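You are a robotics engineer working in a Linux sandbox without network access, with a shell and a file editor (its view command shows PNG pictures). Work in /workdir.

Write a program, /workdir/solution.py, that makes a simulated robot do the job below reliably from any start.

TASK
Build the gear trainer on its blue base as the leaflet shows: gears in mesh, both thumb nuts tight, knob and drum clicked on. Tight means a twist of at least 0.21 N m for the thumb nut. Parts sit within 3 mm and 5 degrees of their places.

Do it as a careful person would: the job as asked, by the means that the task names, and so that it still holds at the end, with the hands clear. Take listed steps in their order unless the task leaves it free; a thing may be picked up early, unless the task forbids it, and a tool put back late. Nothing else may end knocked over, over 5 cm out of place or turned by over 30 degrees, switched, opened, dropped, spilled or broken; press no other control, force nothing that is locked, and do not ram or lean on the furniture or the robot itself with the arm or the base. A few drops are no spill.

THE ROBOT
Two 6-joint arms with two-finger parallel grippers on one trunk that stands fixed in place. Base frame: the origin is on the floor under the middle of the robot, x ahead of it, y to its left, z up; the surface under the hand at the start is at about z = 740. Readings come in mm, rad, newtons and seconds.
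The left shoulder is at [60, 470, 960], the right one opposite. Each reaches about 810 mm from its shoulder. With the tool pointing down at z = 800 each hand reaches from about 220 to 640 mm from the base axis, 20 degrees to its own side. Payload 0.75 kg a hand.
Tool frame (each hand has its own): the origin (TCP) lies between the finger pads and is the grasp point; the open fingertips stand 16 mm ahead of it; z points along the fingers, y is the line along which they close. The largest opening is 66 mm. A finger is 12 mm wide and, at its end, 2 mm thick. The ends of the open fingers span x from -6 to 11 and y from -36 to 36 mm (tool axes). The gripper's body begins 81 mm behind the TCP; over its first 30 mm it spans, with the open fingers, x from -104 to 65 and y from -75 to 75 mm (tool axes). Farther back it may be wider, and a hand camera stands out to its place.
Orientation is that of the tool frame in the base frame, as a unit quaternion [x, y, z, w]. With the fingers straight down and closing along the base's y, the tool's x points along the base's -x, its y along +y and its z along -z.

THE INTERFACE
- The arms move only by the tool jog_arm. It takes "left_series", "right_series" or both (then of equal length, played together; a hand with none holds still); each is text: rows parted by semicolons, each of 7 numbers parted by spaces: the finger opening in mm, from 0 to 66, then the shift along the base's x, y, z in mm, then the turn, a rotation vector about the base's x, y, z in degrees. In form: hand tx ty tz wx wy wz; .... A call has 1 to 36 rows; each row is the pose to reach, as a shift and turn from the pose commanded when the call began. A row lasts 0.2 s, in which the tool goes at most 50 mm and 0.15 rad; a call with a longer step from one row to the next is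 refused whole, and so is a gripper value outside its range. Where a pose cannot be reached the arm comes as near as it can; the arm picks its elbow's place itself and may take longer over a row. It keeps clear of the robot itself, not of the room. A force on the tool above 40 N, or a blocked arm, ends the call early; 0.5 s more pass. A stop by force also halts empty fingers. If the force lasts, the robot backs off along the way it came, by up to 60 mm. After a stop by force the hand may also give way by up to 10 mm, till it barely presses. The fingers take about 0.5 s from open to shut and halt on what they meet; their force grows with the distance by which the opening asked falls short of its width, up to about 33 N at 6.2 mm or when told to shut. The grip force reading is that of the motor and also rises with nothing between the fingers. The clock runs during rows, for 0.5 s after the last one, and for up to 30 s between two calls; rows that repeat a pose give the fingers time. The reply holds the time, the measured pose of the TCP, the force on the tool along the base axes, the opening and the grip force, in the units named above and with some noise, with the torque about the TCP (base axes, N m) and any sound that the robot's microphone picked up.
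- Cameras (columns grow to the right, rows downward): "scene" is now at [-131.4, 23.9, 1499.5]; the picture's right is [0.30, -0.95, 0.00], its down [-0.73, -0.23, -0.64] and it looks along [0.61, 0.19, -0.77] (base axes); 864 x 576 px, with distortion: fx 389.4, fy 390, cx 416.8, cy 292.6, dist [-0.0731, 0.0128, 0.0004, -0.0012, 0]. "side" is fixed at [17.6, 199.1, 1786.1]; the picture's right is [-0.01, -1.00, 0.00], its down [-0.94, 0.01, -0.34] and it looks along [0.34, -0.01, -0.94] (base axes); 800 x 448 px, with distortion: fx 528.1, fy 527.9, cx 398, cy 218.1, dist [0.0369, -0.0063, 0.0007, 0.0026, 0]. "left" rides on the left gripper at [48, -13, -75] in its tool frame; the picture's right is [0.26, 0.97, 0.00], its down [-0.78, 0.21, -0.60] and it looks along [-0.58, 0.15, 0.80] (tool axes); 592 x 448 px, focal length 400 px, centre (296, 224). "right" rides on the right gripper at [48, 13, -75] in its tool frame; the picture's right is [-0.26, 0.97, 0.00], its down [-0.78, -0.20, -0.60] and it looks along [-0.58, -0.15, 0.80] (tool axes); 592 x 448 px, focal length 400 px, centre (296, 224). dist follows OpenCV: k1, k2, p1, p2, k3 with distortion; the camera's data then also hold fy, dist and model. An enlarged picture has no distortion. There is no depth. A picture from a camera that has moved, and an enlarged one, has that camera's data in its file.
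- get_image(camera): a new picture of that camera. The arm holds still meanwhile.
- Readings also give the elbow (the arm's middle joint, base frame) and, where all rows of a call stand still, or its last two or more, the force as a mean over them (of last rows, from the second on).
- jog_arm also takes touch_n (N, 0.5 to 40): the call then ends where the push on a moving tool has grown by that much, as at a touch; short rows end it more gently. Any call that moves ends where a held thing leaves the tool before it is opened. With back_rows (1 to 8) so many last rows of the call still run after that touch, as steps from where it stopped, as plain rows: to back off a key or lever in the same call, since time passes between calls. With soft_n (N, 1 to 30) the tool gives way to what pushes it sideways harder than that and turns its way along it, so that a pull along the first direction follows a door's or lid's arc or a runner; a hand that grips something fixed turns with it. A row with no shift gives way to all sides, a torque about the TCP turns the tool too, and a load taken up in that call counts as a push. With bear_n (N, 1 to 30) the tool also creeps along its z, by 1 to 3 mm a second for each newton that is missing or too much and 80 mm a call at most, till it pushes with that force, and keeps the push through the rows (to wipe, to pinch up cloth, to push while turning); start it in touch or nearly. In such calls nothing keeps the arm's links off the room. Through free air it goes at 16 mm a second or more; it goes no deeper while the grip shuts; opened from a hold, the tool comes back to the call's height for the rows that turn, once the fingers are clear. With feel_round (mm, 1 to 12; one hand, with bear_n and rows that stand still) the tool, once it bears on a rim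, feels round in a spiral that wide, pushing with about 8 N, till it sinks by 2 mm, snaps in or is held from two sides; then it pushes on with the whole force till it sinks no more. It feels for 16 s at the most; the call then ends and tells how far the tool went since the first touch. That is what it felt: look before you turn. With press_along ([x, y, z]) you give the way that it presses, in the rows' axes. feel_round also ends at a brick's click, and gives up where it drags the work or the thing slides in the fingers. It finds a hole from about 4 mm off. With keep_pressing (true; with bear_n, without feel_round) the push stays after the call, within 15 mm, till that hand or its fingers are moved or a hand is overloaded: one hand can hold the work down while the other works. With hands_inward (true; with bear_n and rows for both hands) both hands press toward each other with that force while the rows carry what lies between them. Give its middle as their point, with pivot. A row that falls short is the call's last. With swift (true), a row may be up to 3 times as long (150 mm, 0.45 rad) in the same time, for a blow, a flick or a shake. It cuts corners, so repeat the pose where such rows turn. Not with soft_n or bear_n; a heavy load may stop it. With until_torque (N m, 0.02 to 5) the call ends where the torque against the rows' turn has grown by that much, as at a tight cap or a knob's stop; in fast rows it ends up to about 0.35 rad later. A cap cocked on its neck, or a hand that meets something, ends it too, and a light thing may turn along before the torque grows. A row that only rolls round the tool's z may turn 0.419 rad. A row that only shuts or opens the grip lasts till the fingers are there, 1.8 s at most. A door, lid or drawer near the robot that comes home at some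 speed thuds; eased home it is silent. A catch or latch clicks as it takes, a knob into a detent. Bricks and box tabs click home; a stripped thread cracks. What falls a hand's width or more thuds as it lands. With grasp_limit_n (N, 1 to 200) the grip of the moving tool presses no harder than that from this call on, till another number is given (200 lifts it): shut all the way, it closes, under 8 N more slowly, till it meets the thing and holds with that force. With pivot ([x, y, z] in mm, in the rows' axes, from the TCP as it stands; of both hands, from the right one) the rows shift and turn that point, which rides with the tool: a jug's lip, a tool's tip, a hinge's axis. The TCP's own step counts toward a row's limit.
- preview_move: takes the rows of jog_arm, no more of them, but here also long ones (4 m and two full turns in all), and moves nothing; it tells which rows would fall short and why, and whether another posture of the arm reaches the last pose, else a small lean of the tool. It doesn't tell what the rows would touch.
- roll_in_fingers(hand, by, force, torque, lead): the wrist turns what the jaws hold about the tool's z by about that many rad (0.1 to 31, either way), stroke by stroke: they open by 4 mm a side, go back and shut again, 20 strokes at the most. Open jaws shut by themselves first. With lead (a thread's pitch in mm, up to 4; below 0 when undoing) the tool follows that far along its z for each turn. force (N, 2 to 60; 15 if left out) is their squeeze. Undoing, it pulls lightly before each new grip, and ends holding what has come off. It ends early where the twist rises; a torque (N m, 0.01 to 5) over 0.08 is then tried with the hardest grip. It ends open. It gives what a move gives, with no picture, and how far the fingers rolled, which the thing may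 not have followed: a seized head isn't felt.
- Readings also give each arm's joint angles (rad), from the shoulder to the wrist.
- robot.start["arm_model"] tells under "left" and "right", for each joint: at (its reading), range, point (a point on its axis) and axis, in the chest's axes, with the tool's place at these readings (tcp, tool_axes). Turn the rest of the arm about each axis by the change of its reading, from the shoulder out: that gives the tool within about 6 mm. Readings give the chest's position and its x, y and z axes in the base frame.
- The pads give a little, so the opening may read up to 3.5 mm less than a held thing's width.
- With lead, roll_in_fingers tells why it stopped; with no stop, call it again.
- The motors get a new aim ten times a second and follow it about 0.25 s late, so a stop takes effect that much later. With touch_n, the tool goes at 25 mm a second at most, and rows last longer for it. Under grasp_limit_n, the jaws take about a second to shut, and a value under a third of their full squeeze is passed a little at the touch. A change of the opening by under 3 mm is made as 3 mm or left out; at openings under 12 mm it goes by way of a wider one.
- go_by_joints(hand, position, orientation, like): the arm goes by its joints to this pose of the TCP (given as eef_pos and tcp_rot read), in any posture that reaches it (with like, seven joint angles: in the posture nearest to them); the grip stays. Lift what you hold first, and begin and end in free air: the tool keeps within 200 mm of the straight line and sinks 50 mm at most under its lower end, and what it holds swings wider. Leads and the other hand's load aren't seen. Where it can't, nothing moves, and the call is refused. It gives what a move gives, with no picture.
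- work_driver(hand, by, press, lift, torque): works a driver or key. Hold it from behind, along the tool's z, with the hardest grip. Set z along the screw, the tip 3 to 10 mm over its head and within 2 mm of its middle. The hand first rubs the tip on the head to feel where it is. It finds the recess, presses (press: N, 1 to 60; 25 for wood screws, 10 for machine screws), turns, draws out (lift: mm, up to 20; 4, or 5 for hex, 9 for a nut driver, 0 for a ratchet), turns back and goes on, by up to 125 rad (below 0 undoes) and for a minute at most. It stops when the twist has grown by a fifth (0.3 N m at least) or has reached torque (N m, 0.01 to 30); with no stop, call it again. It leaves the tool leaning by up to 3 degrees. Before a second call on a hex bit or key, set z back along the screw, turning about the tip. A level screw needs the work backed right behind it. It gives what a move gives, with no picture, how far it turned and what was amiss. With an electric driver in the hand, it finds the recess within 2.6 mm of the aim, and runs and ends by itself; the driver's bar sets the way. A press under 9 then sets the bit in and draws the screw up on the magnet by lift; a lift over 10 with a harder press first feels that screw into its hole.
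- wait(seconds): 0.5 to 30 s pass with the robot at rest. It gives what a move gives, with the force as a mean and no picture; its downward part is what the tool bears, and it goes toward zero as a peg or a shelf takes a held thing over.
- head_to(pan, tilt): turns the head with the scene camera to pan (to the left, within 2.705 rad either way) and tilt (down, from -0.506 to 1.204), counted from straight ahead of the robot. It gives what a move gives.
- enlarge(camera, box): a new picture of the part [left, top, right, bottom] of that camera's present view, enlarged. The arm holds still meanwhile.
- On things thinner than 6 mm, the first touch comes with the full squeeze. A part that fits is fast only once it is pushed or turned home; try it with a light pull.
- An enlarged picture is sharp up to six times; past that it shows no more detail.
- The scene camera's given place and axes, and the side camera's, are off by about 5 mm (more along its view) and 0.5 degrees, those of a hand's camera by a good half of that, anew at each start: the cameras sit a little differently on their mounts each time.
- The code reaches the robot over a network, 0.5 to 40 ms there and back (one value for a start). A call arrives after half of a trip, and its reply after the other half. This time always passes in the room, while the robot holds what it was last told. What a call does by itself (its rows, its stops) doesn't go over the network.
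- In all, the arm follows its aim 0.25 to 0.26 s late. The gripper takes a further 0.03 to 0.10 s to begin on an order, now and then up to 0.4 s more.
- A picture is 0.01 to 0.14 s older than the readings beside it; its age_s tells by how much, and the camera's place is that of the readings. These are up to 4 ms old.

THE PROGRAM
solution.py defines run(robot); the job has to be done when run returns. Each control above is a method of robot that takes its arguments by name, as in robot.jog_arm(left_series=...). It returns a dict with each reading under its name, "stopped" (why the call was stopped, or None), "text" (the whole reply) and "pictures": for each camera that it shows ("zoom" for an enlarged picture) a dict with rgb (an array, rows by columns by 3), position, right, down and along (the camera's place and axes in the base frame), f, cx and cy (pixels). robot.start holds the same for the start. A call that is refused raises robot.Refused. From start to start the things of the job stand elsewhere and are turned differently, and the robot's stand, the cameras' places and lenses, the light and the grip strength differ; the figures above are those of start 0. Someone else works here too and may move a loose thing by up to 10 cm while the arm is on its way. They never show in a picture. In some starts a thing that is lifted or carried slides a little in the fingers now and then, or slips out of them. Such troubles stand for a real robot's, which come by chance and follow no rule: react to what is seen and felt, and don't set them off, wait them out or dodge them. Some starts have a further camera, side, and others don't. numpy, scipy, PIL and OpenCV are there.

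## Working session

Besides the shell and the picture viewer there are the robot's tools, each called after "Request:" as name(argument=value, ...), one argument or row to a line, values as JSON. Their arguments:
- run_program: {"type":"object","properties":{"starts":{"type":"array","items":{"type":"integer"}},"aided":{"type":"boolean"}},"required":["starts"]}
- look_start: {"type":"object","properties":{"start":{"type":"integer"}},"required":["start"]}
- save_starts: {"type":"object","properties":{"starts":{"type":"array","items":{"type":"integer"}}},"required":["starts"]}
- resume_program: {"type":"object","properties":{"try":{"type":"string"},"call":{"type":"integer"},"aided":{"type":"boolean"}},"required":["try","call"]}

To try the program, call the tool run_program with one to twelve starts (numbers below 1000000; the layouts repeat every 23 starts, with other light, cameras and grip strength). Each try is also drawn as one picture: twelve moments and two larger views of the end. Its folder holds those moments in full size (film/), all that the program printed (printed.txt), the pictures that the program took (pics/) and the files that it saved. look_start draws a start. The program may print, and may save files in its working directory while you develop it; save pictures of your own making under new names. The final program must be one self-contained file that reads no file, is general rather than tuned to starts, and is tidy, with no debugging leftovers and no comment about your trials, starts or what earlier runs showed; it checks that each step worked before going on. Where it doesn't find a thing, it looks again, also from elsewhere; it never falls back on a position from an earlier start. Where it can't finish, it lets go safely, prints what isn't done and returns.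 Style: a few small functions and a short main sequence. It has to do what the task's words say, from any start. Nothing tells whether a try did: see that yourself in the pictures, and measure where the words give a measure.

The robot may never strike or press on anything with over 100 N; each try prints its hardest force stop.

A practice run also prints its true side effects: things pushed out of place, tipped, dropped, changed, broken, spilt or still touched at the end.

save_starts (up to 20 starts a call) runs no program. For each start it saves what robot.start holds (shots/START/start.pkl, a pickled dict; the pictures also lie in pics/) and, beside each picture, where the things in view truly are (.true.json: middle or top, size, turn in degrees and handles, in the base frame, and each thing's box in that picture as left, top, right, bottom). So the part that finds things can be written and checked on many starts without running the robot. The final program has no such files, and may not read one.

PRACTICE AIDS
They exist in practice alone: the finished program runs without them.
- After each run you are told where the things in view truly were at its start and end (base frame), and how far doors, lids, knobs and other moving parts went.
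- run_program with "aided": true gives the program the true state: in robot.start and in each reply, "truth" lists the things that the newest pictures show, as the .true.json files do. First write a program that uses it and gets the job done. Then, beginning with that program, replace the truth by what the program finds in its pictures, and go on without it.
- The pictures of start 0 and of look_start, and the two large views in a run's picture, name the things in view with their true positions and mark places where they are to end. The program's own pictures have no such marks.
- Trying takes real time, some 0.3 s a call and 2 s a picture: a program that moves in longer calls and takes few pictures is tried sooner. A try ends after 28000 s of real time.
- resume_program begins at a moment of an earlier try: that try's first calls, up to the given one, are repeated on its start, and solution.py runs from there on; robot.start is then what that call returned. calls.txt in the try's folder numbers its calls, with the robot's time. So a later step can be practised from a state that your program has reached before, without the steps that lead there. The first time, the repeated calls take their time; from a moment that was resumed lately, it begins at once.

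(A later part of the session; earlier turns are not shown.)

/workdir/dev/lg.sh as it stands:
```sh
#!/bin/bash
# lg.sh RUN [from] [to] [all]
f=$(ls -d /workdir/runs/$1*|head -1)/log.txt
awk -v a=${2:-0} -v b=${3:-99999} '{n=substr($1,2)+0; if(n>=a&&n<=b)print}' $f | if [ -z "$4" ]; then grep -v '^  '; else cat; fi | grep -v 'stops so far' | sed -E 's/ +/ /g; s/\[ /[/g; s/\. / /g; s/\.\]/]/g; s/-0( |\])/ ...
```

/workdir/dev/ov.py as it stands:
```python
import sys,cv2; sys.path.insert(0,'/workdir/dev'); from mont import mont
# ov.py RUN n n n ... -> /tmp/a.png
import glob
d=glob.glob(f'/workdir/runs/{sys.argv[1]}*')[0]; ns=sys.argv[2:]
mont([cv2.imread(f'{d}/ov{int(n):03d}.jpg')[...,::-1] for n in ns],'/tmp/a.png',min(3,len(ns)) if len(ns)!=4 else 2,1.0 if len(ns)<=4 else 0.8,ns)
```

Request:
run_program(
  starts=[92,93,94,95,96,97,98,99,100,101,102,103],
)

```text
start 92: the program ran to its end; ended at 1402 s after 654 calls; force stops 1, the hardest at 40 N; side effects: none; picture: runs/030_start92/film.png
truly, at the start (base frame, mm): brass bush middle [346.0, 116.0, 748.0], turned -64.0 degrees; brass bush middle [357.0, 585.0, 748.0], turned 105.0 degrees; brass bush middle [257.0, 364.0, 748.0], turned -83.0 degrees; brass bush middle [583.0, 382.0, 748.0], turned 131.0 degrees; brass bush middle [362.0, 168.0, 748.0], turned 103.0 degrees; brass bush middle [714.0, 482.0, 748.0], turned -30.0 degrees; red gear shaft middle [290.0, 456.0, 782.0], turned -151.0 degrees; white gear shaft middle [336.0, 300.0, 776.0], turned 109.0 degrees; green gear shaft middle [473.0, 373.0, 782.0], turned -105.0 degrees; bearing bridge middle [579.0, 159.0, 745.0], turned -98.0 degrees; spacer pillar middle [484.0, -102.0, 762.0], turned -17.0 degrees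; spacer pillar middle [424.0, -59.0, 762.0], turned 155.0 degrees; thumb nut middle [285.0, -9.0, 747.0], turned -87.0 degrees; thumb nut middle [575.0, -24.0, 747.0], turned -147.0 degrees; hand knob middle [300.0, -184.0, 748.0], turned 111.0 degrees; output drum middle [431.0, -128.0, 748.0], turned 168.0 degrees
truly, at the end (base frame, mm): brass bush middle [447.0, 208.0, 757.0], turned -51.0 degrees; brass bush middle [447.0, 160.0, 811.0], turned 44.0 degrees; brass bush middle [447.0, 208.0, 811.0], turned -88.0 degrees; brass bush middle [447.0, 160.0, 757.0], turned 97.0 degrees; brass bush middle [447.0, 112.0, 757.0], turned 102.0 degrees; brass bush middle [447.0, 112.0, 811.0], turned -144.0 degrees; red gear shaft middle [447.0, 208.0, 792.0], turned -157.0 degrees; white gear shaft middle [447.0, 160.0, 786.0], turned 93.0 degrees; green gear shaft middle [447.0, 112.0, 792.0], turned -145.0 degrees; bearing bridge middle [447.0, 160.0, 806.0], turned -90.0 degrees; spacer pillar middle [447.0, 56.0, 780.0], turned -26.0 degrees; spacer pillar middle [447.0, 264.0, 780.0], turned 99.0 degrees; thumb nut middle [447.0, 264.0, 818.0], turned -41.0 degrees; thumb nut middle [447.0, 56.0, 818.0], turned -136.0 degrees; hand knob middle [447.0, 208.0, 831.0], turned 56.0 degrees; output drum middle [447.0, 112.0, 831.0], turned -98.0 degrees

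start 93: the program ran to its end; ended at 1567 s after 754 calls; force stops 0; side effects: none; picture: runs/030_start93/film.png
truly, at the start (base frame, mm): brass bush middle [239.0, 271.0, 748.0], turned -106.0 degrees; brass bush middle [401.0, 433.0, 748.0], turned -141.0 degrees; brass bush middle [569.0, 236.0, 748.0], turned 49.0 degrees; brass bush middle [605.0, 365.0, 748.0], turned -138.0 degrees; brass bush middle [358.0, 253.0, 748.0], turned 134.0 degrees; brass bush middle [283.0, 417.0, 748.0], turned -121.0 degrees; red gear shaft middle [315.0, 160.0, 756.0], turned -49.0 degrees; white gear shaft middle [314.0, 336.0, 776.0], turned 71.0 degrees; green gear shaft middle [573.0, 140.0, 782.0], turned 31.0 degrees; bearing bridge middle [259.0, 18.0, 745.0], turned 98.0 degrees; spacer pillar middle [608.0, 17.0, 762.0], turned -61.0 degrees; spacer pillar middle [371.0, -353.0, 762.0], turned -176.0 degrees; thumb nut middle [253.0, -292.0, 747.0], turned -144.0 degrees; thumb nut middle [539.0, 34.0, 747.0], turned 7.0 degrees; hand knob middle [436.0, -266.0, 748.0], turned -120.0 degrees; output drum middle [652.0, -110.0, 748.0], turned 38.0 degrees
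truly, at the end (base frame, mm): brass bush middle [447.0, 12.0, 811.0], turned -33.0 degrees; brass bush middle [447.0, 108.0, 757.0], turned 178.0 degrees; brass bush middle [447.0, 12.0, 757.0], turned 12.0 degrees; brass bush middle [447.0, 60.0, 757.0], turned -176.0 degrees; brass bush middle [447.0, 60.0, 811.0], turned 155.0 degrees; brass bush middle [447.0, 108.0, 811.0], turned -87.0 degrees; red gear shaft middle [447.0, 108.0, 792.0], turned 17.0 degrees; white gear shaft middle [447.0, 60.0, 786.0], turned 80.0 degrees; green gear shaft middle [447.0, 12.0, 792.0], turned 6.0 degrees; bearing bridge middle [447.0, 60.0, 806.0], turned 90.0 degrees; spacer pillar middle [447.0, 163.0, 780.0], turned -146.0 degrees; spacer pillar middle [447.0, -45.0, 780.0], turned 174.0 degrees; thumb nut middle [447.0, -44.0, 818.0], turned 127.0 degrees; thumb nut middle [447.0, 164.0, 818.0], turned 17.0 degrees; hand knob middle [447.0, 108.0, 831.0], turned 146.0 degrees; output drum middle [447.0, 12.0, 831.0], turned 93.0 degrees

start 94: the program ran to its end; ended at 1489 s after 697 calls; force stops 0; side effects: none; picture: runs/030_start94/film.png
truly, at the start (base frame, mm): brass bush middle [416.0, 200.0, 748.0], turned -61.0 degrees; brass bush middle [257.0, 417.0, 748.0], turned 90.0 degrees; brass bush middle [484.0, 241.0, 748.0], turned 59.0 degrees; brass bush middle [286.0, 270.0, 748.0], turned 35.0 degrees; brass bush middle [540.0, 44.0, 748.0], turned 55.0 degrees; brass bush middle [358.0, -38.0, 748.0], turned -80.0 degrees; red gear shaft middle [683.0, 296.0, 782.0], turned -129.0 degrees; white gear shaft middle [585.0, 180.0, 776.0], turned 15.0 degrees; green gear shaft middle [491.0, 439.0, 782.0], turned -29.0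 degrees; bearing bridge middle [295.0, 116.0, 745.0], turned -64.0 degrees; spacer pillar middle [556.0, -68.0, 762.0], turned 38.0 degrees; spacer pillar middle [506.0, -55.0, 762.0], turned -76.0 degrees; thumb nut middle [300.0, -265.0, 747.0], turned 47.0 degrees; thumb nut middle [463.0, -103.0, 747.0], turned -4.0 degrees; hand knob middle [297.0, -104.0, 748.0], turned 37.0 degrees; output drum middle [450.0, -242.0, 748.0], turned 8.0 degrees
truly, at the end (base frame, mm): brass bush middle [447.0, 108.0, 757.0], turned -49.0 degrees; brass bush middle [447.0, 108.0, 811.0], turned 115.0 degrees; brass bush middle [447.0, 60.0, 757.0], turned 40.0 degrees; brass bush middle [447.0, 60.0, 811.0], turned 104.0 degrees; brass bush middle [447.0, 12.0, 811.0], turned 62.0 degrees; brass bush middle [447.0, 12.0, 757.0], turned -69.0 degrees; red gear shaft middle [447.0, 108.0, 792.0], turned -150.0 degrees; white gear shaft middle [447.0, 60.0, 786.0], turned 0.0 degrees; green gear shaft middle [447.0, 12.0, 792.0], turned -90.0 degrees; bearing bridge middle [447.0, 60.0, 806.0], turned -90.0 degrees; spacer pillar middle [447.0, -44.0, 780.0], turned 47.0 degrees; spacer pillar middle [447.0, 164.0, 780.0], turned -26.0 degrees; thumb nut middle [447.0, 164.0, 818.0], turned 95.0 degrees; thumb nut middle [447.0, -44.0, 818.0], turned -21.0 degrees; hand knob middle [447.0, 108.0, 831.0], turned 62.0 degrees; output drum middle [447.0, 12.0, 831.0], turned 67.0 degrees

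start 95: the program ran to its end; ended at 1360 s after 608 calls; force stops 0; side effects: none; picture: runs/030_start95/film.png
truly, at the start (base frame, mm): brass bush middle [271.0, 302.0, 748.0], turned -65.0 degrees; brass bush middle [305.0, 433.0, 748.0], turned -118.0 degrees; brass bush middle [231.0, 50.0, 748.0], turned -100.0 degrees; brass bush middle [617.0, 256.0, 748.0], turned 46.0 degrees; brass bush middle [295.0, 360.0, 748.0], turned -35.0 degrees; brass bush middle [556.0, 186.0, 748.0], turned -20.0 degrees; red gear shaft middle [384.0, 244.0, 782.0], turned 178.0 degrees; white gear shaft middle [576.0, 112.0, 776.0], turned 106.0 degrees; green gear shaft middle [483.0, 442.0, 782.0], turned -164.0 degrees; bearing bridge middle [580.0, -72.0, 745.0], turned -87.0 degrees; spacer pillar middle [505.0, -327.0, 762.0], turned -176.0 degrees; spacer pillar middle [546.0, -223.0, 762.0], turned -84.0 degrees; thumb nut middle [336.0, -142.0, 747.0], turned 73.0 degrees; thumb nut middle [284.0, 147.0, 747.0], turned -143.0 degrees; hand knob middle [349.0, -265.0, 748.0], turned 22.0 degrees; output drum middle [463.0, -203.0, 748.0], turned -76.0 degrees
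truly, at the end (base frame, mm): brass bush middle [447.0, 108.0, 757.0], turned -74.0 degrees; brass bush middle [447.0, 12.0, 811.0], turned -82.0 degrees; brass bush middle [447.0, 60.0, 811.0], turned -26.0 degrees; brass bush middle [447.0, 12.0, 757.0], turned 23.0 degrees; brass bush middle [447.0, 108.0, 811.0], turned -62.0 degrees; brass bush middle [447.0, 60.0, 757.0], turned -40.0 degrees; red gear shaft middle [447.0, 108.0, 792.0], turned 173.0 degrees; white gear shaft middle [447.0, 60.0, 786.0], turned 93.0 degrees; green gear shaft middle [447.0, 12.0, 792.0], turned 124.0 degrees; bearing bridge middle [447.0, 59.0, 806.0], turned -90.0 degrees; spacer pillar middle [447.0, 164.0, 780.0], turned -107.0 degrees; spacer pillar middle [447.0, -44.0, 780.0], turned -64.0 degrees; thumb nut middle [447.0, -44.0, 818.0], turned 56.0 degrees; thumb nut middle [447.0, 164.0, 818.0], turned -121.0 degrees; hand knob middle [447.0, 108.0, 831.0], turned -123.0 degrees; output drum middle [447.0, 12.0, 831.0], turned -35.0 degrees

start 96: the program ran to its end; ended at 1491 s after 663 calls; force stops 0; side effects: none; picture: runs/030_start96/film.png
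truly, at the start (base frame, mm): brass bush middle [357.0, -13.0, 748.0], turned -100.0 degrees; brass bush middle [376.0, 122.0, 748.0], turned 128.0 degrees; brass bush middle [535.0, -51.0, 748.0], turned -79.0 degrees; brass bush middle [261.0, 256.0, 748.0], turned -16.0 degrees; brass bush middle [528.0, -187.0, 748.0], turned -116.0 degrees; brass bush middle [352.0, -98.0, 748.0], turned 131.0 degrees; red gear shaft middle [536.0, 4.0, 756.0], turned -37.0 degrees; white gear shaft middle [616.0, 177.0, 772.0], turned -143.0 degrees; green gear shaft middle [446.0, 235.0, 770.0], turned -146.0 degrees; bearing bridge middle [253.0, -9.0, 745.0], turned 77.0 degrees; spacer pillar middle [364.0, -168.0, 762.0], turned -8.0 degrees; spacer pillar middle [541.0, -533.0, 762.0], turned 147.0 degrees; thumb nut middle [369.0, -346.0, 747.0], turned 55.0 degrees; thumb nut middle [359.0, -287.0, 747.0], turned -55.0 degrees; hand knob middle [595.0, -278.0, 748.0], turned 81.0 degrees; output drum middle [599.0, -194.0, 748.0], turned 115.0 degrees
truly, at the end (base frame, mm): brass bush middle [447.0, -92.0, 757.0], turned -109.0 degrees; brass bush middle [447.0, -92.0, 811.0], turned 55.0 degrees; brass bush middle [447.0, -140.0, 811.0], turned -44.0 degrees; brass bush middle [447.0, -188.0, 811.0], turned -66.0 degrees; brass bush middle [447.0, -188.0, 757.0], turned -111.0 degrees; brass bush middle [447.0, -140.0, 757.0], turned 124.0 degrees; red gear shaft middle [447.0, -92.0, 792.0], turned 125.0 degrees; white gear shaft middle [447.0, -140.0, 786.0], turned -166.0 degrees; green gear shaft middle [447.0, -188.0, 792.0], turned 118.0 degrees; bearing bridge middle [447.0, -140.0, 806.0], turned 90.0 degrees; spacer pillar middle [447.0, -244.0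, 780.0], turned -23.0 degrees; spacer pillar middle [447.0, -36.0, 780.0], turned -153.0 degrees; thumb nut middle [447.0, -244.0, 818.0], turned 74.0 degrees; thumb nut middle [447.0, -36.0, 818.0], turned -88.0 degrees; hand knob middle [447.0, -92.0, 831.0], turned 106.0 degrees; output drum middle [447.0, -188.0, 831.0], turned 124.0 degrees
Trying again: the bush isn't where it was

start 97: the program ran to its end; ended at 1403 s after 633 calls; force stops 0; side effects: none; picture: runs/030_start97/film.png
truly, at the start (base frame, mm): brass bush middle [384.0, 199.0, 748.0], turned -17.0 degrees; brass bush middle [604.0, 167.0, 748.0], turned 60.0 degrees; brass bush middle [440.0, 222.0, 748.0], turned -38.0 degrees; brass bush middle [314.0, 235.0, 748.0], turned -53.0 degrees; brass bush middle [650.0, 405.0, 748.0], turned 109.0 degrees; brass bush middle [337.0, -157.0, 748.0], turned 12.0 degrees; red gear shaft middle [557.0, 101.0, 782.0], turned -49.0 degrees; white gear shaft middle [434.0, 32.0, 776.0], turned 65.0 degrees; green gear shaft middle [494.0, 393.0, 782.0], turned -42.0 degrees; bearing bridge middle [352.0, 11.0, 745.0], turned -89.0 degrees; spacer pillar middle [407.0, -244.0, 762.0], turned 37.0 degrees; spacer pillar middle [438.0, -355.0, 762.0], turned -64.0 degrees; thumb nut middle [416.0, -111.0, 747.0], turned 94.0 degrees; thumb nut middle [486.0, -253.0, 747.0], turned 98.0 degrees; hand knob middle [591.0, -276.0, 748.0], turned 157.0 degrees; output drum middle [640.0, -148.0, 748.0], turned -25.0 degrees
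truly, at the end (base frame, mm): brass bush middle [497.0, 58.0, 811.0], turned -61.0 degrees; brass bush middle [497.0, 10.0, 811.0], turned 45.0 degrees; brass bush middle [497.0, 58.0, 757.0], turned -60.0 degrees; brass bush middle [497.0, -38.0, 811.0], turned 151.0 degrees; brass bush middle [497.0, 10.0, 757.0], turned 72.0 degrees; brass bush middle [497.0, -38.0, 757.0], turned -74.0 degrees; red gear shaft middle [497.0, 58.0, 792.0], turned -73.0 degrees; white gear shaft middle [498.0, 10.0, 786.0], turned 81.0 degrees; green gear shaft middle [497.0, -38.0, 792.0], turned 130.0 degrees; bearing bridge middle [497.0, 9.0, 806.0], turned -90.0 degrees; spacer pillar middle [497.0, -94.0, 780.0], turned 63.0 degrees; spacer pillar middle [497.0, 114.0, 780.0], turned 3.0 degrees; thumb nut middle [497.0, 114.0, 818.0], turned 174.0 degrees; thumb nut middle [497.0, -94.0, 818.0], turned 104.0 degrees; hand knob middle [497.0, 58.0, 831.0], turned 138.0 degrees; output drum middle [497.0, -38.0, 831.0], turned 11.0 degrees

start 98: the program ran to its end; ended at 1531 s after 690 calls; force stops 0; side effects: none; picture: runs/030_start98/film.png
truly, at the start (base frame, mm): brass bush middle [368.0, 270.0, 748.0], turned -99.0 degrees; brass bush middle [271.0, 107.0, 748.0], turned 130.0 degrees; brass bush middle [563.0, 445.0, 748.0], turned -49.0 degrees; brass bush middle [506.0, 229.0, 748.0], turned -101.0 degrees; brass bush middle [249.0, 242.0, 748.0], turned -180.0 degrees; brass bush middle [261.0, -31.0, 748.0], turned 152.0 degrees; red gear shaft middle [374.0, 392.0, 782.0], turned -86.0 degrees; white gear shaft middle [574.0, 103.0, 776.0], turned 43.0 degrees; green gear shaft middle [586.0, 198.0, 782.0], turned -93.0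 degrees; bearing bridge middle [341.0, -74.0, 745.0], turned 80.0 degrees; spacer pillar middle [356.0, -249.0, 762.0], turned -76.0 degrees; spacer pillar middle [447.0, -214.0, 762.0], turned -96.0 degrees; thumb nut middle [555.0, -142.0, 747.0], turned -5.0 degrees; thumb nut middle [607.0, -212.0, 747.0], turned 3.0 degrees; hand knob middle [503.0, -222.0, 748.0], turned 38.0 degrees; output drum middle [480.0, -150.0, 748.0], turned -180.0 degrees
truly, at the end (base frame, mm): brass bush middle [447.0, 108.0, 811.0], turned -109.0 degrees; brass bush middle [447.0, 60.0, 757.0], turned 147.0 degrees; brass bush middle [447.0, 108.0, 757.0], turned -90.0 degrees; brass bush middle [447.0, 60.0, 811.0], turned -119.0 degrees; brass bush middle [447.0, 12.0, 811.0], turned -115.0 degrees; brass bush middle [447.0, 12.0, 757.0], turned 170.0 degrees; red gear shaft middle [447.0, 108.0, 792.0], turned -118.0 degrees; white gear shaft middle [447.0, 60.0, 786.0], turned -72.0 degrees; green gear shaft middle [447.0, 12.0, 792.0], turned -119.0 degrees; bearing bridge middle [447.0, 60.0, 806.0], turned 90.0 degrees; spacer pillar middle [447.0, -44.0, 780.0], turned -81.0 degrees; spacer pillar middle [447.0, 164.0, 780.0], turned -41.0 degrees; thumb nut middle [447.0, 164.0, 818.0], turned 56.0 degrees; thumb nut middle [447.0, -44.0, 818.0], turned 22.0 degrees; hand knob middle [447.0, 108.0, 831.0], turned -8.0 degrees; output drum middle [447.0, 12.0, 831.0], turned -171.0 degrees
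Trying again: the white gear isn't where it was

start 99: the program ran to its end; ended at 2297 s after 927 calls; force stops 0; side effects: none; picture: runs/030_start99/film.png
truly, at the start (base frame, mm): brass bush middle [474.0, 187.0, 748.0], turned 130.0 degrees; brass bush middle [335.0, 289.0, 748.0], turned -106.0 degrees; brass bush middle [643.0, 113.0, 748.0], turned 129.0 degrees; brass bush middle [452.0, 411.0, 748.0], turned 57.0 degrees; brass bush middle [710.0, 336.0, 748.0], turned 174.0 degrees; brass bush middle [332.0, 379.0, 748.0], turned 29.0 degrees; red gear shaft middle [577.0, 95.0, 782.0], turned -50.0 degrees; white gear shaft middle [378.0, 161.0, 776.0], turned 65.0 degrees; green gear shaft middle [457.0, 269.0, 782.0], turned 93.0 degrees; bearing bridge middle [339.0, -22.0, 745.0], turned -121.0 degrees; spacer pillar middle [633.0, 21.0, 762.0], turned -173.0 degrees; spacer pillar middle [408.0, -409.0, 762.0], turned 154.0 degrees; thumb nut middle [421.0, -330.0, 747.0], turned -20.0 degrees; thumb nut middle [473.0, -315.0, 747.0], turned -17.0 degrees; hand knob middle [623.0, -145.0, 748.0], turned -31.0 degrees; output drum middle [561.0, -321.0, 748.0], turned 23.0 degrees
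truly, at the end (base frame, mm): brass bush middle [497.0, -38.0, 811.0], turned 86.0 degrees; brass bush middle [497.0, 58.0, 757.0], turned -7.0 degrees; brass bush middle [497.0, 57.0, 811.0], turned 79.0 degrees; brass bush middle [497.0, 10.0, 757.0], turned 80.0 degrees; brass bush middle [497.0, 10.0, 811.0], turned 140.0 degrees; brass bush middle [497.0, -38.0, 757.0], turned -160.0 degrees; red gear shaft middle [497.0, 58.0, 792.0], turned -61.0 degrees; white gear shaft middle [497.0, 10.0, 786.0], turned 91.0 degrees; green gear shaft middle [497.0, -38.0, 792.0], turned -72.0 degrees; bearing bridge middle [497.0, 10.0, 806.0], turned -90.0 degrees; spacer pillar middle [497.0, -94.0, 780.0], turned 121.0 degrees; spacer pillar middle [497.0, 114.0, 780.0], turned -130.0 degrees; thumb nut middle [497.0, -94.0, 818.0], turned -9.0 degrees; thumb nut middle [497.0, 114.0, 818.0], turned -86.0 degrees; hand knob middle [623.0, -145.0, 748.0], turned -31.0 degrees; output drum middle [561.0, -321.0, 748.0], turned 23.0 degrees
Trying again: the bush slipped out of the fingers
Trying again: the fingers missed the bush
Trying again: the fingers missed the bush
Trying again: the thumb nut slipped out of the fingers
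Trying again: the thumb nut isn't where it was
Trying again: the thumb nut isn't in its place
Trying again: the thumb nut isn't where it was
Trying again: the fingers missed the thumb nut
Trying again: the thumb nut isn't where it was
Trying again: the thumb nut isn't where it was
Trying again: the thumb nut isn't where it was
Trying again: no thumb nut is to be found
Trying again: the thumb nut isn't where it was
Trying again: the thumb nut isn't where it was
Trying again: the thumb nut isn't where it was
Not finished, as the thumb nut isn't where it was. Still to do: thumb nut, knob, drum

start 100: the program ran to its end; ended at 1383 s after 624 calls; force stops 0; side effects: none; picture: runs/030_start100/film.png
truly, at the start (base frame, mm): brass bush middle [310.0, 212.0, 748.0], turned -145.0 degrees; brass bush middle [322.0, 283.0, 748.0], turned -82.0 degrees; brass bush middle [240.0, 419.0, 748.0], turned 124.0 degrees; brass bush middle [250.0, 59.0, 748.0], turned -71.0 degrees; brass bush middle [609.0, 163.0, 748.0], turned 112.0 degrees; brass bush middle [357.0, 419.0, 748.0], turned -87.0 degrees; red gear shaft middle [524.0, 220.0, 782.0], turned 131.0 degrees; white gear shaft middle [605.0, 344.0, 772.0], turned -109.0 degrees; green gear shaft middle [434.0, 244.0, 770.0], turned -13.0 degrees; bearing bridge middle [345.0, 33.0, 745.0], turned -94.0 degrees; spacer pillar middle [349.0, -266.0, 762.0], turned 118.0 degrees; spacer pillar middle [414.0, -158.0, 762.0], turned 9.0 degrees; thumb nut middle [545.0, 58.0, 747.0], turned -57.0 degrees; thumb nut middle [619.0, -35.0, 747.0], turned -118.0 degrees; hand knob middle [639.0, -167.0, 748.0], turned -84.0 degrees; output drum middle [657.0, -235.0, 748.0], turned 116.0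 degrees
truly, at the end (base frame, mm): brass bush middle [447.0, 60.0, 757.0], turned -117.0 degrees; brass bush middle [447.0, 60.0, 811.0], turned -33.0 degrees; brass bush middle [447.0, 108.0, 811.0], turned 169.0 degrees; brass bush middle [447.0, 12.0, 757.0], turned -27.0 degrees; brass bush middle [447.0, 12.0, 811.0], turned 89.0 degrees; brass bush middle [447.0, 108.0, 757.0], turned -123.0 degrees; red gear shaft middle [447.0, 108.0, 792.0], turned 125.0 degrees; white gear shaft middle [447.0, 60.0, 786.0], turned 177.0 degrees; green gear shaft middle [447.0, 12.0, 792.0], turned 3.0 degrees; bearing bridge middle [447.0, 60.0, 806.0], turned -90.0 degrees; spacer pillar middle [447.0, -44.0, 780.0], turned 83.0 degrees; spacer pillar middle [447.0, 163.0, 780.0], turned 83.0 degrees; thumb nut middle [447.0, 164.0, 818.0], turned -33.0 degrees; thumb nut middle [447.0, -44.0, 818.0], turned -41.0 degrees; hand knob middle [447.0, 108.0, 831.0], turned -39.0 degrees; output drum middle [447.0, 12.0, 831.0], turned 147.0 degrees

start 101: the program ran to its end; ended at 957 s after 432 calls; force stops 0; side effects: none; picture: runs/030_start101/film.png
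truly, at the start (base frame, mm): brass bush middle [299.0, 110.0, 748.0], turned 35.0 degrees; brass bush middle [389.0, 255.0, 748.0], turned -137.0 degrees; brass bush middle [369.0, -177.0, 748.0], turned -56.0 degrees; brass bush middle [357.0, 315.0, 748.0], turned 32.0 degrees; brass bush middle [654.0, 144.0, 748.0], turned 179.0 degrees; brass bush middle [274.0, 215.0, 748.0], turned -159.0 degrees; red gear shaft middle [492.0, 222.0, 765.0], turned 140.0 degrees; white gear shaft middle [547.0, 388.0, 776.0], turned 154.0 degrees; green gear shaft middle [349.0, 395.0, 782.0], turned 108.0 degrees; bearing bridge middle [374.0, 34.0, 745.0], turned 80.0 degrees; spacer pillar middle [301.0, -165.0, 762.0], turned 101.0 degrees; spacer pillar middle [628.0, -17.0, 762.0], turned 77.0 degrees; thumb nut middle [582.0, -305.0, 747.0], turned -91.0 degrees; thumb nut middle [487.0, -331.0, 747.0], turned -68.0 degrees; hand knob middle [565.0, -191.0, 748.0], turned 118.0 degrees; output drum middle [326.0, -267.0, 748.0], turned 53.0 degrees
truly, at the end (base frame, mm): brass bush middle [497.0, 58.0, 757.0], turned 27.0 degrees; brass bush middle [389.0, 255.0, 748.0], turned -137.0 degrees; brass bush middle [497.0, -38.0, 757.0], turned -21.0 degrees; brass bush middle [497.0, 10.0, 757.0], turned -127.0 degrees; brass bush middle [654.0, 144.0, 748.0], turned 179.0 degrees; brass bush middle [274.0, 215.0, 748.0], turned -159.0 degrees; red gear shaft middle [497.0, 57.0, 792.0], turned -26.0 degrees; white gear shaft middle [498.0, 10.0, 786.0], turned 106.0 degrees; green gear shaft middle [313.0, 465.0, 763.0], turned 103.0 degrees; bearing bridge middle [374.0, 34.0, 745.0], turned 80.0 degrees; spacer pillar middle [301.0, -165.0, 762.0], turned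 101.0 degrees; spacer pillar middle [628.0, -17.0, 762.0], turned 77.0 degrees; thumb nut middle [582.0, -305.0, 747.0], turned -91.0 degrees; thumb nut middle [487.0, -331.0, 747.0], turned -68.0 degrees; hand knob middle [565.0, -191.0, 748.0], turned 118.0 degrees; output drum middle [326.0, -267.0, 748.0], turned 53.0 degrees
Trying again: the green gear isn't where it was
Trying again: the green gear isn't where it was
Trying again: no green gear is to be found
Trying again: the green gear isn't where it was
Trying again: no green gear is to be found
Trying again: the green gear isn't where it was
Trying again: no green gear is to be found
Trying again: the green gear isn't where it was
Trying again: no green gear is to be found
Trying again: the green gear isn't where it was
Trying again: no green gear is to be found
Not finished, as no green gear is to be found. Still to do: green gear, pillar, pillar, bridge, bush, bush, bush, thumb nut, thumb nut, knob, drum

start 102: the program ran to its end; ended at 1459 s after 682 calls; force stops 0; side effects: none; picture: runs/030_start102/film.png
truly, at the start (base frame, mm): brass bush middle [437.0, 157.0, 748.0], turned 7.0 degrees; brass bush middle [352.0, -82.0, 748.0], turned 127.0 degrees; brass bush middle [236.0, 168.0, 748.0], turned 123.0 degrees; brass bush middle [290.0, 57.0, 748.0], turned -154.0 degrees; brass bush middle [588.0, -256.0, 748.0], turned 93.0 degrees; brass bush middle [343.0, 4.0, 748.0], turned 136.0 degrees; red gear shaft middle [561.0, -88.0, 782.0], turned 111.0 degrees; white gear shaft middle [654.0, 44.0, 776.0], turned 99.0 degrees; green gear shaft middle [384.0, -5.0, 770.0], turned -23.0 degrees; bearing bridge middle [306.0, -267.0, 745.0], turned -58.0 degrees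; spacer pillar middle [470.0, -476.0, 762.0], turned 135.0 degrees; spacer pillar middle [428.0, -440.0, 762.0], turned -87.0 degrees; thumb nut middle [563.0, -365.0, 747.0], turned -168.0 degrees; thumb nut middle [282.0, -618.0, 747.0], turned 52.0 degrees; hand knob middle [405.0, -590.0, 748.0], turned 61.0 degrees; output drum middle [313.0, -437.0, 748.0], turned 119.0 degrees
truly, at the end (base frame, mm): brass bush middle [447.0, -288.0, 811.0], turned -57.0 degrees; brass bush middle [447.0, -240.0, 757.0], turned 107.0 degrees; brass bush middle [447.0, -192.0, 811.0], turned 154.0 degrees; brass bush middle [447.0, -288.0, 757.0], turned 161.0 degrees; brass bush middle [447.0, -192.0, 757.0], turned 99.0 degrees; brass bush middle [447.0, -240.0, 811.0], turned 107.0 degrees; red gear shaft middle [447.0, -192.0, 792.0], turned 155.0 degrees; white gear shaft middle [447.0, -240.0, 786.0], turned -3.0 degrees; green gear shaft middle [447.0, -288.0, 792.0], turned -34.0 degrees; bearing bridge middle [447.0, -240.0, 806.0], turned -90.0 degrees; spacer pillar middle [447.0, -344.0, 780.0], turned 155.0 degrees; spacer pillar middle [447.0, -137.0, 780.0], turned -52.0 degrees; thumb nut middle [447.0, -136.0, 818.0], turned 129.0 degrees; thumb nut middle [447.0, -344.0, 818.0], turned 110.0 degrees; hand knob middle [447.0, -192.0, 831.0], turned 116.0 degrees; output drum middle [447.0, -288.0, 831.0], turned 134.0 degrees

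start 103: the program ran to its end; ended at 1366 s after 491 calls; force stops 0; side effects: gt lay on the floor; picture: runs/030_start103/film.png
truly, at the start (base frame, mm): brass bush middle [315.0, 206.0, 748.0], turned 91.0 degrees; brass bush middle [593.0, -39.0, 748.0], turned 75.0 degrees; brass bush middle [318.0, 87.0, 748.0], turned -141.0 degrees; brass bush middle [358.0, -122.0, 748.0], turned -71.0 degrees; brass bush middle [393.0, 187.0, 748.0], turned -63.0 degrees; brass bush middle [409.0, -70.0, 748.0], turned 163.0 degrees; red gear shaft middle [314.0, -244.0, 782.0], turned -116.0 degrees; white gear shaft middle [653.0, 128.0, 772.0], turned -48.0 degrees; green gear shaft middle [449.0, 117.0, 782.0], turned 9.0 degrees; bearing bridge middle [550.0, -451.0, 745.0], turned 91.0 degrees; spacer pillar middle [394.0, -194.0, 762.0], turned -136.0 degrees; spacer pillar middle [372.0, -251.0, 762.0], turned 25.0 degrees; thumb nut middle [623.0, -377.0, 747.0], turned 90.0 degrees; thumb nut middle [608.0, -266.0, 747.0], turned 135.0 degrees; hand knob middle [393.0, -446.0, 748.0], turned 174.0 degrees; output drum middle [646.0, -203.0, 748.0], turned 115.0 degrees
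truly, at the end (base frame, mm): brass bush middle [315.0, 206.0, 748.0], turned 91.0 degrees; brass bush middle [593.0, -39.0, 748.0], turned 75.0 degrees; brass bush middle [497.0, -238.0, 757.0], turned 155.0 degrees; brass bush middle [497.0, -190.0, 757.0], turned -91.0 degrees; brass bush middle [393.0, 187.0, 748.0], turned -63.0 degrees; brass bush middle [497.0, -142.0, 757.0], turned 155.0 degrees; red gear shaft middle [314.0, -244.0, 782.0], turned -116.0 degrees; white gear shaft middle [567.0, 27.0, 23.0], turned 20.0 degrees; green gear shaft middle [449.0, 117.0, 782.0], turned 9.0 degrees; bearing bridge middle [550.0, -451.0, 745.0], turned 91.0 degrees; spacer pillar middle [394.0, -194.0, 762.0], turned -136.0 degrees; spacer pillar middle [372.0, -251.0, 762.0], turned 25.0 degrees; thumb nut middle [623.0, -377.0, 747.0], turned 90.0 degrees; thumb nut middle [608.0, -266.0, 747.0], turned 135.0 degrees; hand knob middle [393.0, -446.0, 748.0], turned 174.0 degrees; output drum middle [646.0, -203.0, 748.0], turned 115.0 degrees
Trying again: the white gear isn't where it was
Trying again: no white gear is to be found
Trying again: no white gear is to be found
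Trying again: no white gear is to be found
Trying again: no white gear is to be found
Trying again: no white gear is to be found
Trying again: no white gear is to be found
Trying again: no white gear is to be found
Trying again: no white gear is to be found
Trying again: no white gear is to be found
Trying again: no white gear is to be found
Not finished, as no white gear is to be found. Still to do: white gear, red gear, green gear, pillar, pillar, bridge, bush, bush, bush, thumb nut, thumb nut, knob, drum
```

```bash
cd /workdir; bash dev/lg.sh 030_start103 | grep -vE "sink|load|base span|look round" | sed -n '/CHECKPOINT 2/,$p' | cut -c1-190 | head -24; echo; bash dev/lg.sh 030_start101 | grep -vE "sink|load|base span|look round" | sed -n '/CHECKPOINT 5/,$p' | cut -c1-190 | head -24
```

```text
c80 t174 CHECKPOINT 2 cpu 43.34
c80 t174 LEG bush -48.00 [325.9 86.4 750.9] tilt 0.05 right 0.77 last lean -15.05 slack 18
c82 t188 sight right bush span 20 rough 0.73 score 0.68 off [1.1 2.1 0.1 0 0 0 ] [ov029 n82]
c84 t191 sight right bush span 5.63 rough 0.76 score 0.68 off [-0.2 0 0.3 0 0 0 ] [ov030 n84]
c88 t197 gripped bush gap 24.80 force 33.00 in tool [7.5 0.1 27.3] planned [8.3 0 26.9]
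c88 t197 turn 0.50 clash 0.00
c100 t214 sight right bush span 12.82 rough 0.65 score 0.80 off [0 0.3 0.6 -0.1 0 0 ] [ov036 n100]
c100 t214 DONE bush 0.30 0.57 0.08
c100 t214 CHECKPOINT 3 cpu 53.98
c100 t214 LEG white gear 0 [656.2 128.9 767.8] tilt 40.70 left 18.35 [277.3 40 743.5] lean 39.30 slack 18
c106 t238 sight left white gear span 20 rough 0.28 score 0.60 off [-2.9 1.2 -0.7 2 -4.6 0.6] [ov037 n106]
c108 t242 sight left white gear span 8.59 rough 0.40 score 0.52 off [0.2 0.1 -0.6 0.2 -0.1 0.1] [ov038 n108]
c111 t247 gripped white gear gap 11.20 force 32.70 in tool [-58 -0.1 23.2] planned [-56.4 0 22.7]
c111 t247 turn 3.15 clash 0.00
c122 t269 TEXT heard: thud, thud, thud
c123 t271 LEG white gear 0 [260 40 767.4] tilt 36.00 right 1.00 last lean 21.00 slack 18
c129 t290 sight right white gear span 20 rough 0.06 score 0.04 off [-4.3 5.6 -0.2 -1.1 -0.5 -2.5] [ov043 n129]
c129 t290 TROUBLE the white gear isn't where it was
c129 t290 CHECKPOINT 3 cpu 68.24
c132 t305 sight right white gear span 12.77 rough 0.05 score 0.04 off [0 0.1 -0.7 -0.2 -0.1 -1.4] [ov045 n132]
c165 t387 TROUBLE no white gear is to be found
c165 t387 CHECKPOINT 3 cpu 94.10
c168 t396 sight right white gear span 12.77 rough 0.06 score 0.03 off [-0.1 -0.1 -2.1 0.1 -0.2 0.2] [ov047 n168]
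c201 t482 TROUBLE no white gear is to be found

c169 t345 CHECKPOINT 5 cpu 52.41
c169 t345 LEG green gear -48.00 [338.4 394.3 778.4] tilt 0.21 left 3.86 last lean 35.06 slack 18
c171 t354 sight left green gear span 20 rough 0.52 score 0.71 off [-0.9 -0.1 -0.2 0 0 -0.1] [ov055 n171]
c173 t357 sight left green gear span 5 rough 0.02 score 0.01 off [-0.1 0 0 0 0 0.1] [ov056 n173]
c173 t357 TROUBLE the green gear isn't where it was
c173 t357 CHECKPOINT 5 cpu 57.38
c178 t372 sight right green gear span 12.77 rough 0.02 score 0.09 off [0 -0.2 -6.4 0.3 -0.3 2 ] [ov058 n178]
c186 t380 LEG green gear -48.00 [292.8 451.8 777 ] tilt 18.34 left 3.09 last lean 16.66 slack 18
c188 t396 sight left green gear span 20 rough 0.24 score 0.23 off [6.6 7.6 0.1 -0.5 1.3 -1.3] [ov059 n188]
c188 t396 TROUBLE the green gear isn't where it was
c188 t396 CHECKPOINT 5 cpu 70.38
c192 t410 sight right green gear span 12.77 rough 0.02 score 0.09 off [0 -0.2 -7.4 0.1 -0.2 2.9] [ov061 n192]
c226 t482 TROUBLE no green gear is to be found
c226 t482 CHECKPOINT 5 cpu 83.78
c229 t491 sight right green gear span 12.77 rough 0.02 score 0.11 off [0 -0.2 -9 0.2 0.1 -0.2] [ov063 n229]
c237 t499 LEG green gear -48.00 [292.7 451.8 777.1] tilt 18.39 left 3.08 last lean 16.61 slack 18
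c239 t512 sight left green gear span 20 rough 0.23 score 0.23 off [6.6 6.7 0.1 -1.2 1.3 -1.5] [ov064 n239]
c239 t512 TROUBLE the green gear isn't where it was
c239 t512 CHECKPOINT 5 cpu 94.60
c243 t526 sight right green gear span 12.77 rough 0.02 score 0.10 off [0.1 -0.1 0.1 0.2 0.1 -1.1] [ov066 n243]
c277 t598 TROUBLE no green gear is to be found
c277 t598 CHECKPOINT 5 cpu 108.06
c280 t607 sight right green gear span 12.77 rough 0.02 score 0.09 off [0.1 -0.1 0.1 0.2 0.1 -1 ] [ov068 n280]
c288 t615 LEG green gear -48.00 [292.7 451.8 777 ] tilt 18.30 left 3.09 last lean 16.70 slack 18
```

```bash
cd /workdir && bash dev/lg.sh 030_start99 | grep -vE "base span|look round|twist|stroke" | sed -n '/CHECKPOINT 13/,$p' | cut -c1-190 | head -70
```

```text
c597 t1252 CHECKPOINT 13 cpu 145.85
c597 t1252 LEG thumb nut -104.00 [423.3 -216.9 746.6] tilt 0.19 right 0.27 last lean -10.00 slack 18
c603 t1273 sight right thumb nut span 20 rough 0.50 score 0.33 off [4.2 -2 0 0 0 0 ] [ov163 n603]
c605 t1276 sight right thumb nut span 5 rough 0.36 score 0.27 off [-1.3 -0.8 -0.2 0 0 0 ] [ov164 n605]
c605 t1276 TROUBLE the thumb nut isn't where it was
c605 t1276 CHECKPOINT 13 cpu 148.08
c607 t1282 sight right thumb nut span 12.80 rough 0.21 score 0.12 off [-0.2 -0.1 -6.9 0 0 0 ] [ov166 n607]
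c615 t1289 LEG thumb nut -104.00 [423.3 -216.9 746.6] tilt 0.19 right 0.27 last lean -9.99 slack 18
c618 t1298 sight right thumb nut span 20 rough 0.52 score 0.47 off [4.9 -1.7 0 0 0 0 ] [ov167 n618]
c620 t1301 sight right thumb nut span 5 rough 0.34 score 0.31 off [-0.1 0.2 0 0 0 0 ] [ov168 n620]
c623 t1306 gripped thumb nut gap 26.60 force 32.30 in tool [6 -0.7 20.9] planned [5.6 0 20.8]
c623 t1306 turn 0.24 clash 0.00
c625 t1311 load right thumb nut first 0.16 score 0.42 off (tool) [1.9 0.2 2.4 -0.2 2.8 0.7] [ov170 n625]
c627 t1312 load right thumb nut first 0.49 score 0.49 off (tool) [0 0 0 0 0 0] [ov172 n627]
c631 t1318 sink aim -3 at [1.5 2 3.2 0.5 -0.2 -0.1] F [-5.1 -3.6 7.5]
c633 t1324 sink aim -3 at [3.5 2.3 2.8 0.6 -0.7 0 ] F [15.5 13.1 -2 ]
c635 t1331 sink aim -3 at [1 1.2 0.2 0.2 -0.2 -0.2] F [1.8 3.3 7.1]
c639 t1335 sight right thumb nut span 12.80 rough 0.33 score 0.37 off [-0.3 -0.2 -11.9 -0.3 0.4 0 ] [ov174 n639]
c639 t1335 TROUBLE the thumb nut isn't in its place
c639 t1335 CHECKPOINT 13 cpu 153.18
c641 t1339 sight right thumb nut span 12.80 rough 0.37 score 0.41 off [-0.4 -0.1 -11.3 -0.1 0.3 0 ] [ov176 n641]
c649 t1346 LEG thumb nut -104.00 [221.4 279.7 755.4] tilt 116.83 left 23.94 [354.7 144.3 753.5] lean -11.84 slack 18
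c653 t1388 sight left thumb nut span 20 rough 0.08 score 0.07 off [1.1 -4.5 0 -0.1 0.1 0.3] [ov177 n653]
c653 t1388 TROUBLE the thumb nut isn't where it was
c653 t1388 CHECKPOINT 13 cpu 184.45
c659 t1406 sight right thumb nut span 12.80 rough 0.39 score 0.46 off [-0.4 -0.1 -11.4 -0.1 0.3 0 ] [ov179 n659]
c686 t1494 LEG thumb nut -104.00 [371.3 454.9 755.1] tilt 106.02 left 11.16 last lean 46.02 slack 18
c689 t1505 sight left thumb nut span 20 rough 0.20 score 0.29 off [-0.2 -3.7 -0.7 3.9 -0.1 0.6] [ov180 n689]
c691 t1508 sight left thumb nut span 5.80 rough 0.22 score 0.32 off [0.2 1.4 0.7 -2.7 0.1 -0.5] [ov181 n691]
c696 t1514 gripped thumb nut gap 0.00 force 25.70 in tool [12.4 1.3 16.4] planned [12.5 0 17.2]
c697 t1516 TROUBLE the fingers missed the thumb nut
c697 t1516 CHECKPOINT 13 cpu 227.58
c702 t1532 sight right thumb nut span 12.80 rough 0.39 score 0.50 off [-0.4 -0.1 -11.5 -0.2 0.4 0 ] [ov183 n702]
c710 t1538 LEG thumb nut -104.00 [220.5 246.4 755.2] tilt 112.38 left 23.09 [350 146.3 753.5] lean 22.62 slack 18
c713 t1573 sight left thumb nut span 20 rough 0.10 score 0.07 off [5.2 -5.5 -0.2 -0.2 0.7 1.5] [ov184 n713]
c713 t1573 TROUBLE the thumb nut isn't where it was
c713 t1573 CHECKPOINT 13 cpu 258.13
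c718 t1588 sight right thumb nut span 12.80 rough 0.37 score 0.44 off [-0.4 -0.1 -11.2 -0.1 0.3 0 ] [ov186 n718]
c751 t1694 LEG thumb nut -104.00 [659.9 442.8 752 ] tilt 159.44 left 24.51 [354.7 144.3 753.5] lean -36.16 slack 18
c755 t1720 sight left thumb nut span 20 rough 0.14 score 0.18 off [2.5 -1 0 -1 0.1 -0.1] [ov187 n755]
c755 t1720 TROUBLE the thumb nut isn't where it was
c755 t1720 CHECKPOINT 13 cpu 314.83
c760 t1736 sight right thumb nut span 12.80 rough 0.37 score 0.40 off [-0.4 -0.2 -11.2 -0.1 0.3 0 ] [ov189 n760]
c787 t1826 LEG thumb nut -104.00 [359.7 454.8 755.1] tilt 108.17 left 11.85 last lean 43.17 slack 18
c790 t1837 sight left thumb nut span 20 rough 0.27 score 0.25 off [-1.5 -2 -0.2 -0.3 0.4 -2.7] [ov190 n790]
c790 t1837 TROUBLE the thumb nut isn't where it was
c790 t1837 CHECKPOINT 13 cpu 359.37
c795 t1851 sight right thumb nut span 12.80 rough 0.39 score 0.46 off [-0.4 0 -11.4 -0.1 0.4 0 ] [ov192 n795]
c832 t1972 TROUBLE no thumb nut is to be found
c832 t1972 CHECKPOINT 13 cpu 410.88
c834 t1977 sight right thumb nut span 12.80 rough 0.37 score 0.47 off [-0.5 0 -11.3 -0.1 0.3 0 ] [ov194 n834]
c842 t1984 LEG thumb nut -104.00 [221.4 279.6 755.3] tilt 116.87 left 23.94 [354.7 144.3 753.5] lean -11.81 slack 18
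c846 t2023 sight left thumb nut span 20 rough 0.08 score 0.07 off [0.7 -5.4 0 -0.1 0 0.4] [ov195 n846]
c846 t2023 TROUBLE the thumb nut isn't where it was
c846 t2023 CHECKPOINT 13 cpu 438.80
c852 t2041 sight right thumb nut span 12.80 rough 0.39 score 0.43 off [-0.4 -0.1 -11.4 -0.1 0.3 0 ] [ov197 n852]
c879 t2132 LEG thumb nut -104.00 [360 453.4 754.9] tilt 106.02 left 11.11 last lean 46.02 slack 18
c882 t2142 sight left thumb nut span 20 rough 0.20 score 0.26 off [-0.6 -0.6 -0.1 1.4 0.3 -1.1] [ov198 n882]
c882 t2142 TROUBLE the thumb nut isn't where it was
c882 t2142 CHECKPOINT 13 cpu 483.88
c887 t2157 sight right thumb nut span 12.80 rough 0.37 score 0.47 off [-0.4 -0.1 -11.3 -0.2 0.3 0 ] [ov200 n887]
c920 t2261 LEG thumb nut -104.00 [648.5 438.2 753.6] tilt 150.93 left 23.95 [354.7 144.3 753.5] lean -28.91 slack 18
c924 t2288 sight left thumb nut span 20 rough 0.13 score 0.16 off [1.4 3.5 0.9 2.4 -0.2 0.8] [ov201 n924]
c924 t2288 TROUBLE the thumb nut isn't where it was
c927 t2297 END real 2547.79 cpu 538.86
```

```bash
cd /workdir && python dev/ov.py 030_start99 163 168 170 174 176 181 && cp /tmp/a.png /tmp/b.png && python dev/ov.py 030_start101 56 59 && cp /tmp/a.png /tmp/c.png; bash dev/lg.sh 030_start103 111 124 all | cut -c1-230
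```

```text
c111 t247 gripped white gear gap 11.20 force 32.70 in tool [-58 -0.1 23.2] planned [-56.4 0 22.7]
c111 t247 turn 3.15 clash 0.00
 c114 t260 move left free miss [-1.5 1.1 -2.7 0.3 0 -0.2] q [-2.1 -1.6 -6.8 2.6 3.9 2.2] hd [1 1 1 -1 -1 -1] F [-4.3 5.9 1.4] gap 11.20 
c115 t260 sight left base span 7.60 rough -1.00 score 0.00 off [0 0 0 0 0 0] [ov039 n115]
c115 t260 load left white gear first 0.50 score 0.50 off (tool) [-0.1 0 0 0 0.1 -0.2] [ov040 n115]
 c116 t262 move left free miss [1.1 -3 1 -0.3 -0.2 0.4] q [-0.7 -1.8 9.4 -3.7 2.7 -6.3] hd [1 1 -1 -1 -1 -1] F [-5.3 7.6 2.3] gap 11.20 
 c117 t263 move left free miss [-0.1 0.1 -1.8 0 0 0.4] q [1.4 0 -6.8 -3.5 8.5 0 ] hd [-1 -1 1 -1 1 -1] F [9.5 -12.3 -8.8] gap 11.20 
c118 t263 sight left base span 7.45 rough -1.00 score 0.00 off [0 0 0 0 0 0] [ov041 n118]
c118 t263 load left white gear first 0.50 score 0.50 off (tool) [0 0 0 0 0.1 0 ] [ov042 n118]
 c119 t265 move left free miss [0.8 -0.4 2.2 -0.3 -0.1 0.2] q [1.6 6.3 -3.2 -2.1 2.5 1 ] hd [-1 1 1 -1 -1 -1] F [1.1 -0.7 2.5] gap 11.20 
 c120 t266 move left [0 0 0] miss [0.8 -1.1 3.1 -0.3 -0.3 0.3] q [0.6 8 -1.9 -1.4 2.9 -3.2] hd [1 1 -1 -1 -1 -1] F [-8 11.7 7.6] gap 11.20 
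 c121 t268 move left [0 0 0] miss [1.3 -1.6 0.1 0 -0.1 0 ] q [-0.2 -5.9 13.5 1.2 -4.8 -4.4] hd [1 1 -1 -1 -1 -1] F [-8.6 11.9 2.9] gap 11.20 
c122 t269 TEXT heard: thud, thud, thud
 c123 t271 move left free miss [0.9 -0.8 0.2 -0.3 -0.1 -0.1] q [0.5 -1.4 4.7 0.3 0.1 3.5] hd [1 -1 -1 -1 1 1] F [2.8 -3.6 -5.9] gap 21.10 
c123 t271 LEG white gear 0 [260 40 767.4] tilt 36.00 right 1.00 last lean 21.00 slack 18
```

View /tmp/b.png

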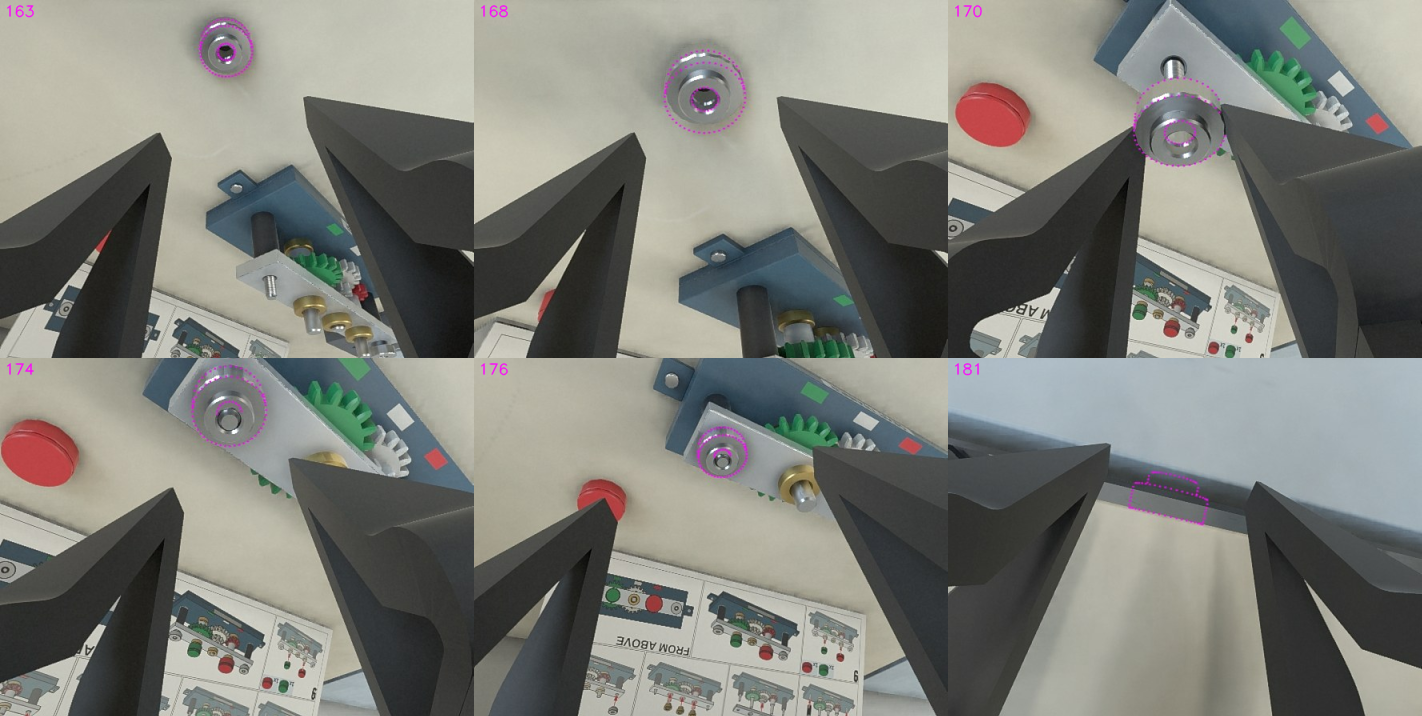

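View /tmp/c.png

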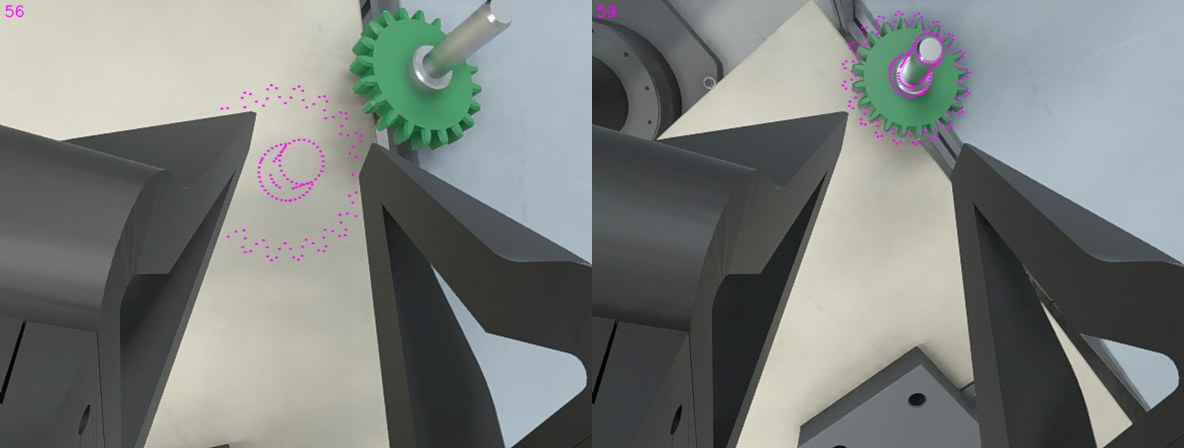

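```bash
cd /workdir && python dev/ov.py 030_start103 40 42 43 38; ls runs/030_start103/film
```

```text
00_0s.png
01_42s.png
02_76s.png
03_137s.png
04_202s.png
05_257s.png
06_375s.png
07_474s.png
08_726s.png
09_1075s.png
10_1195s.png
11_1366s.png
```

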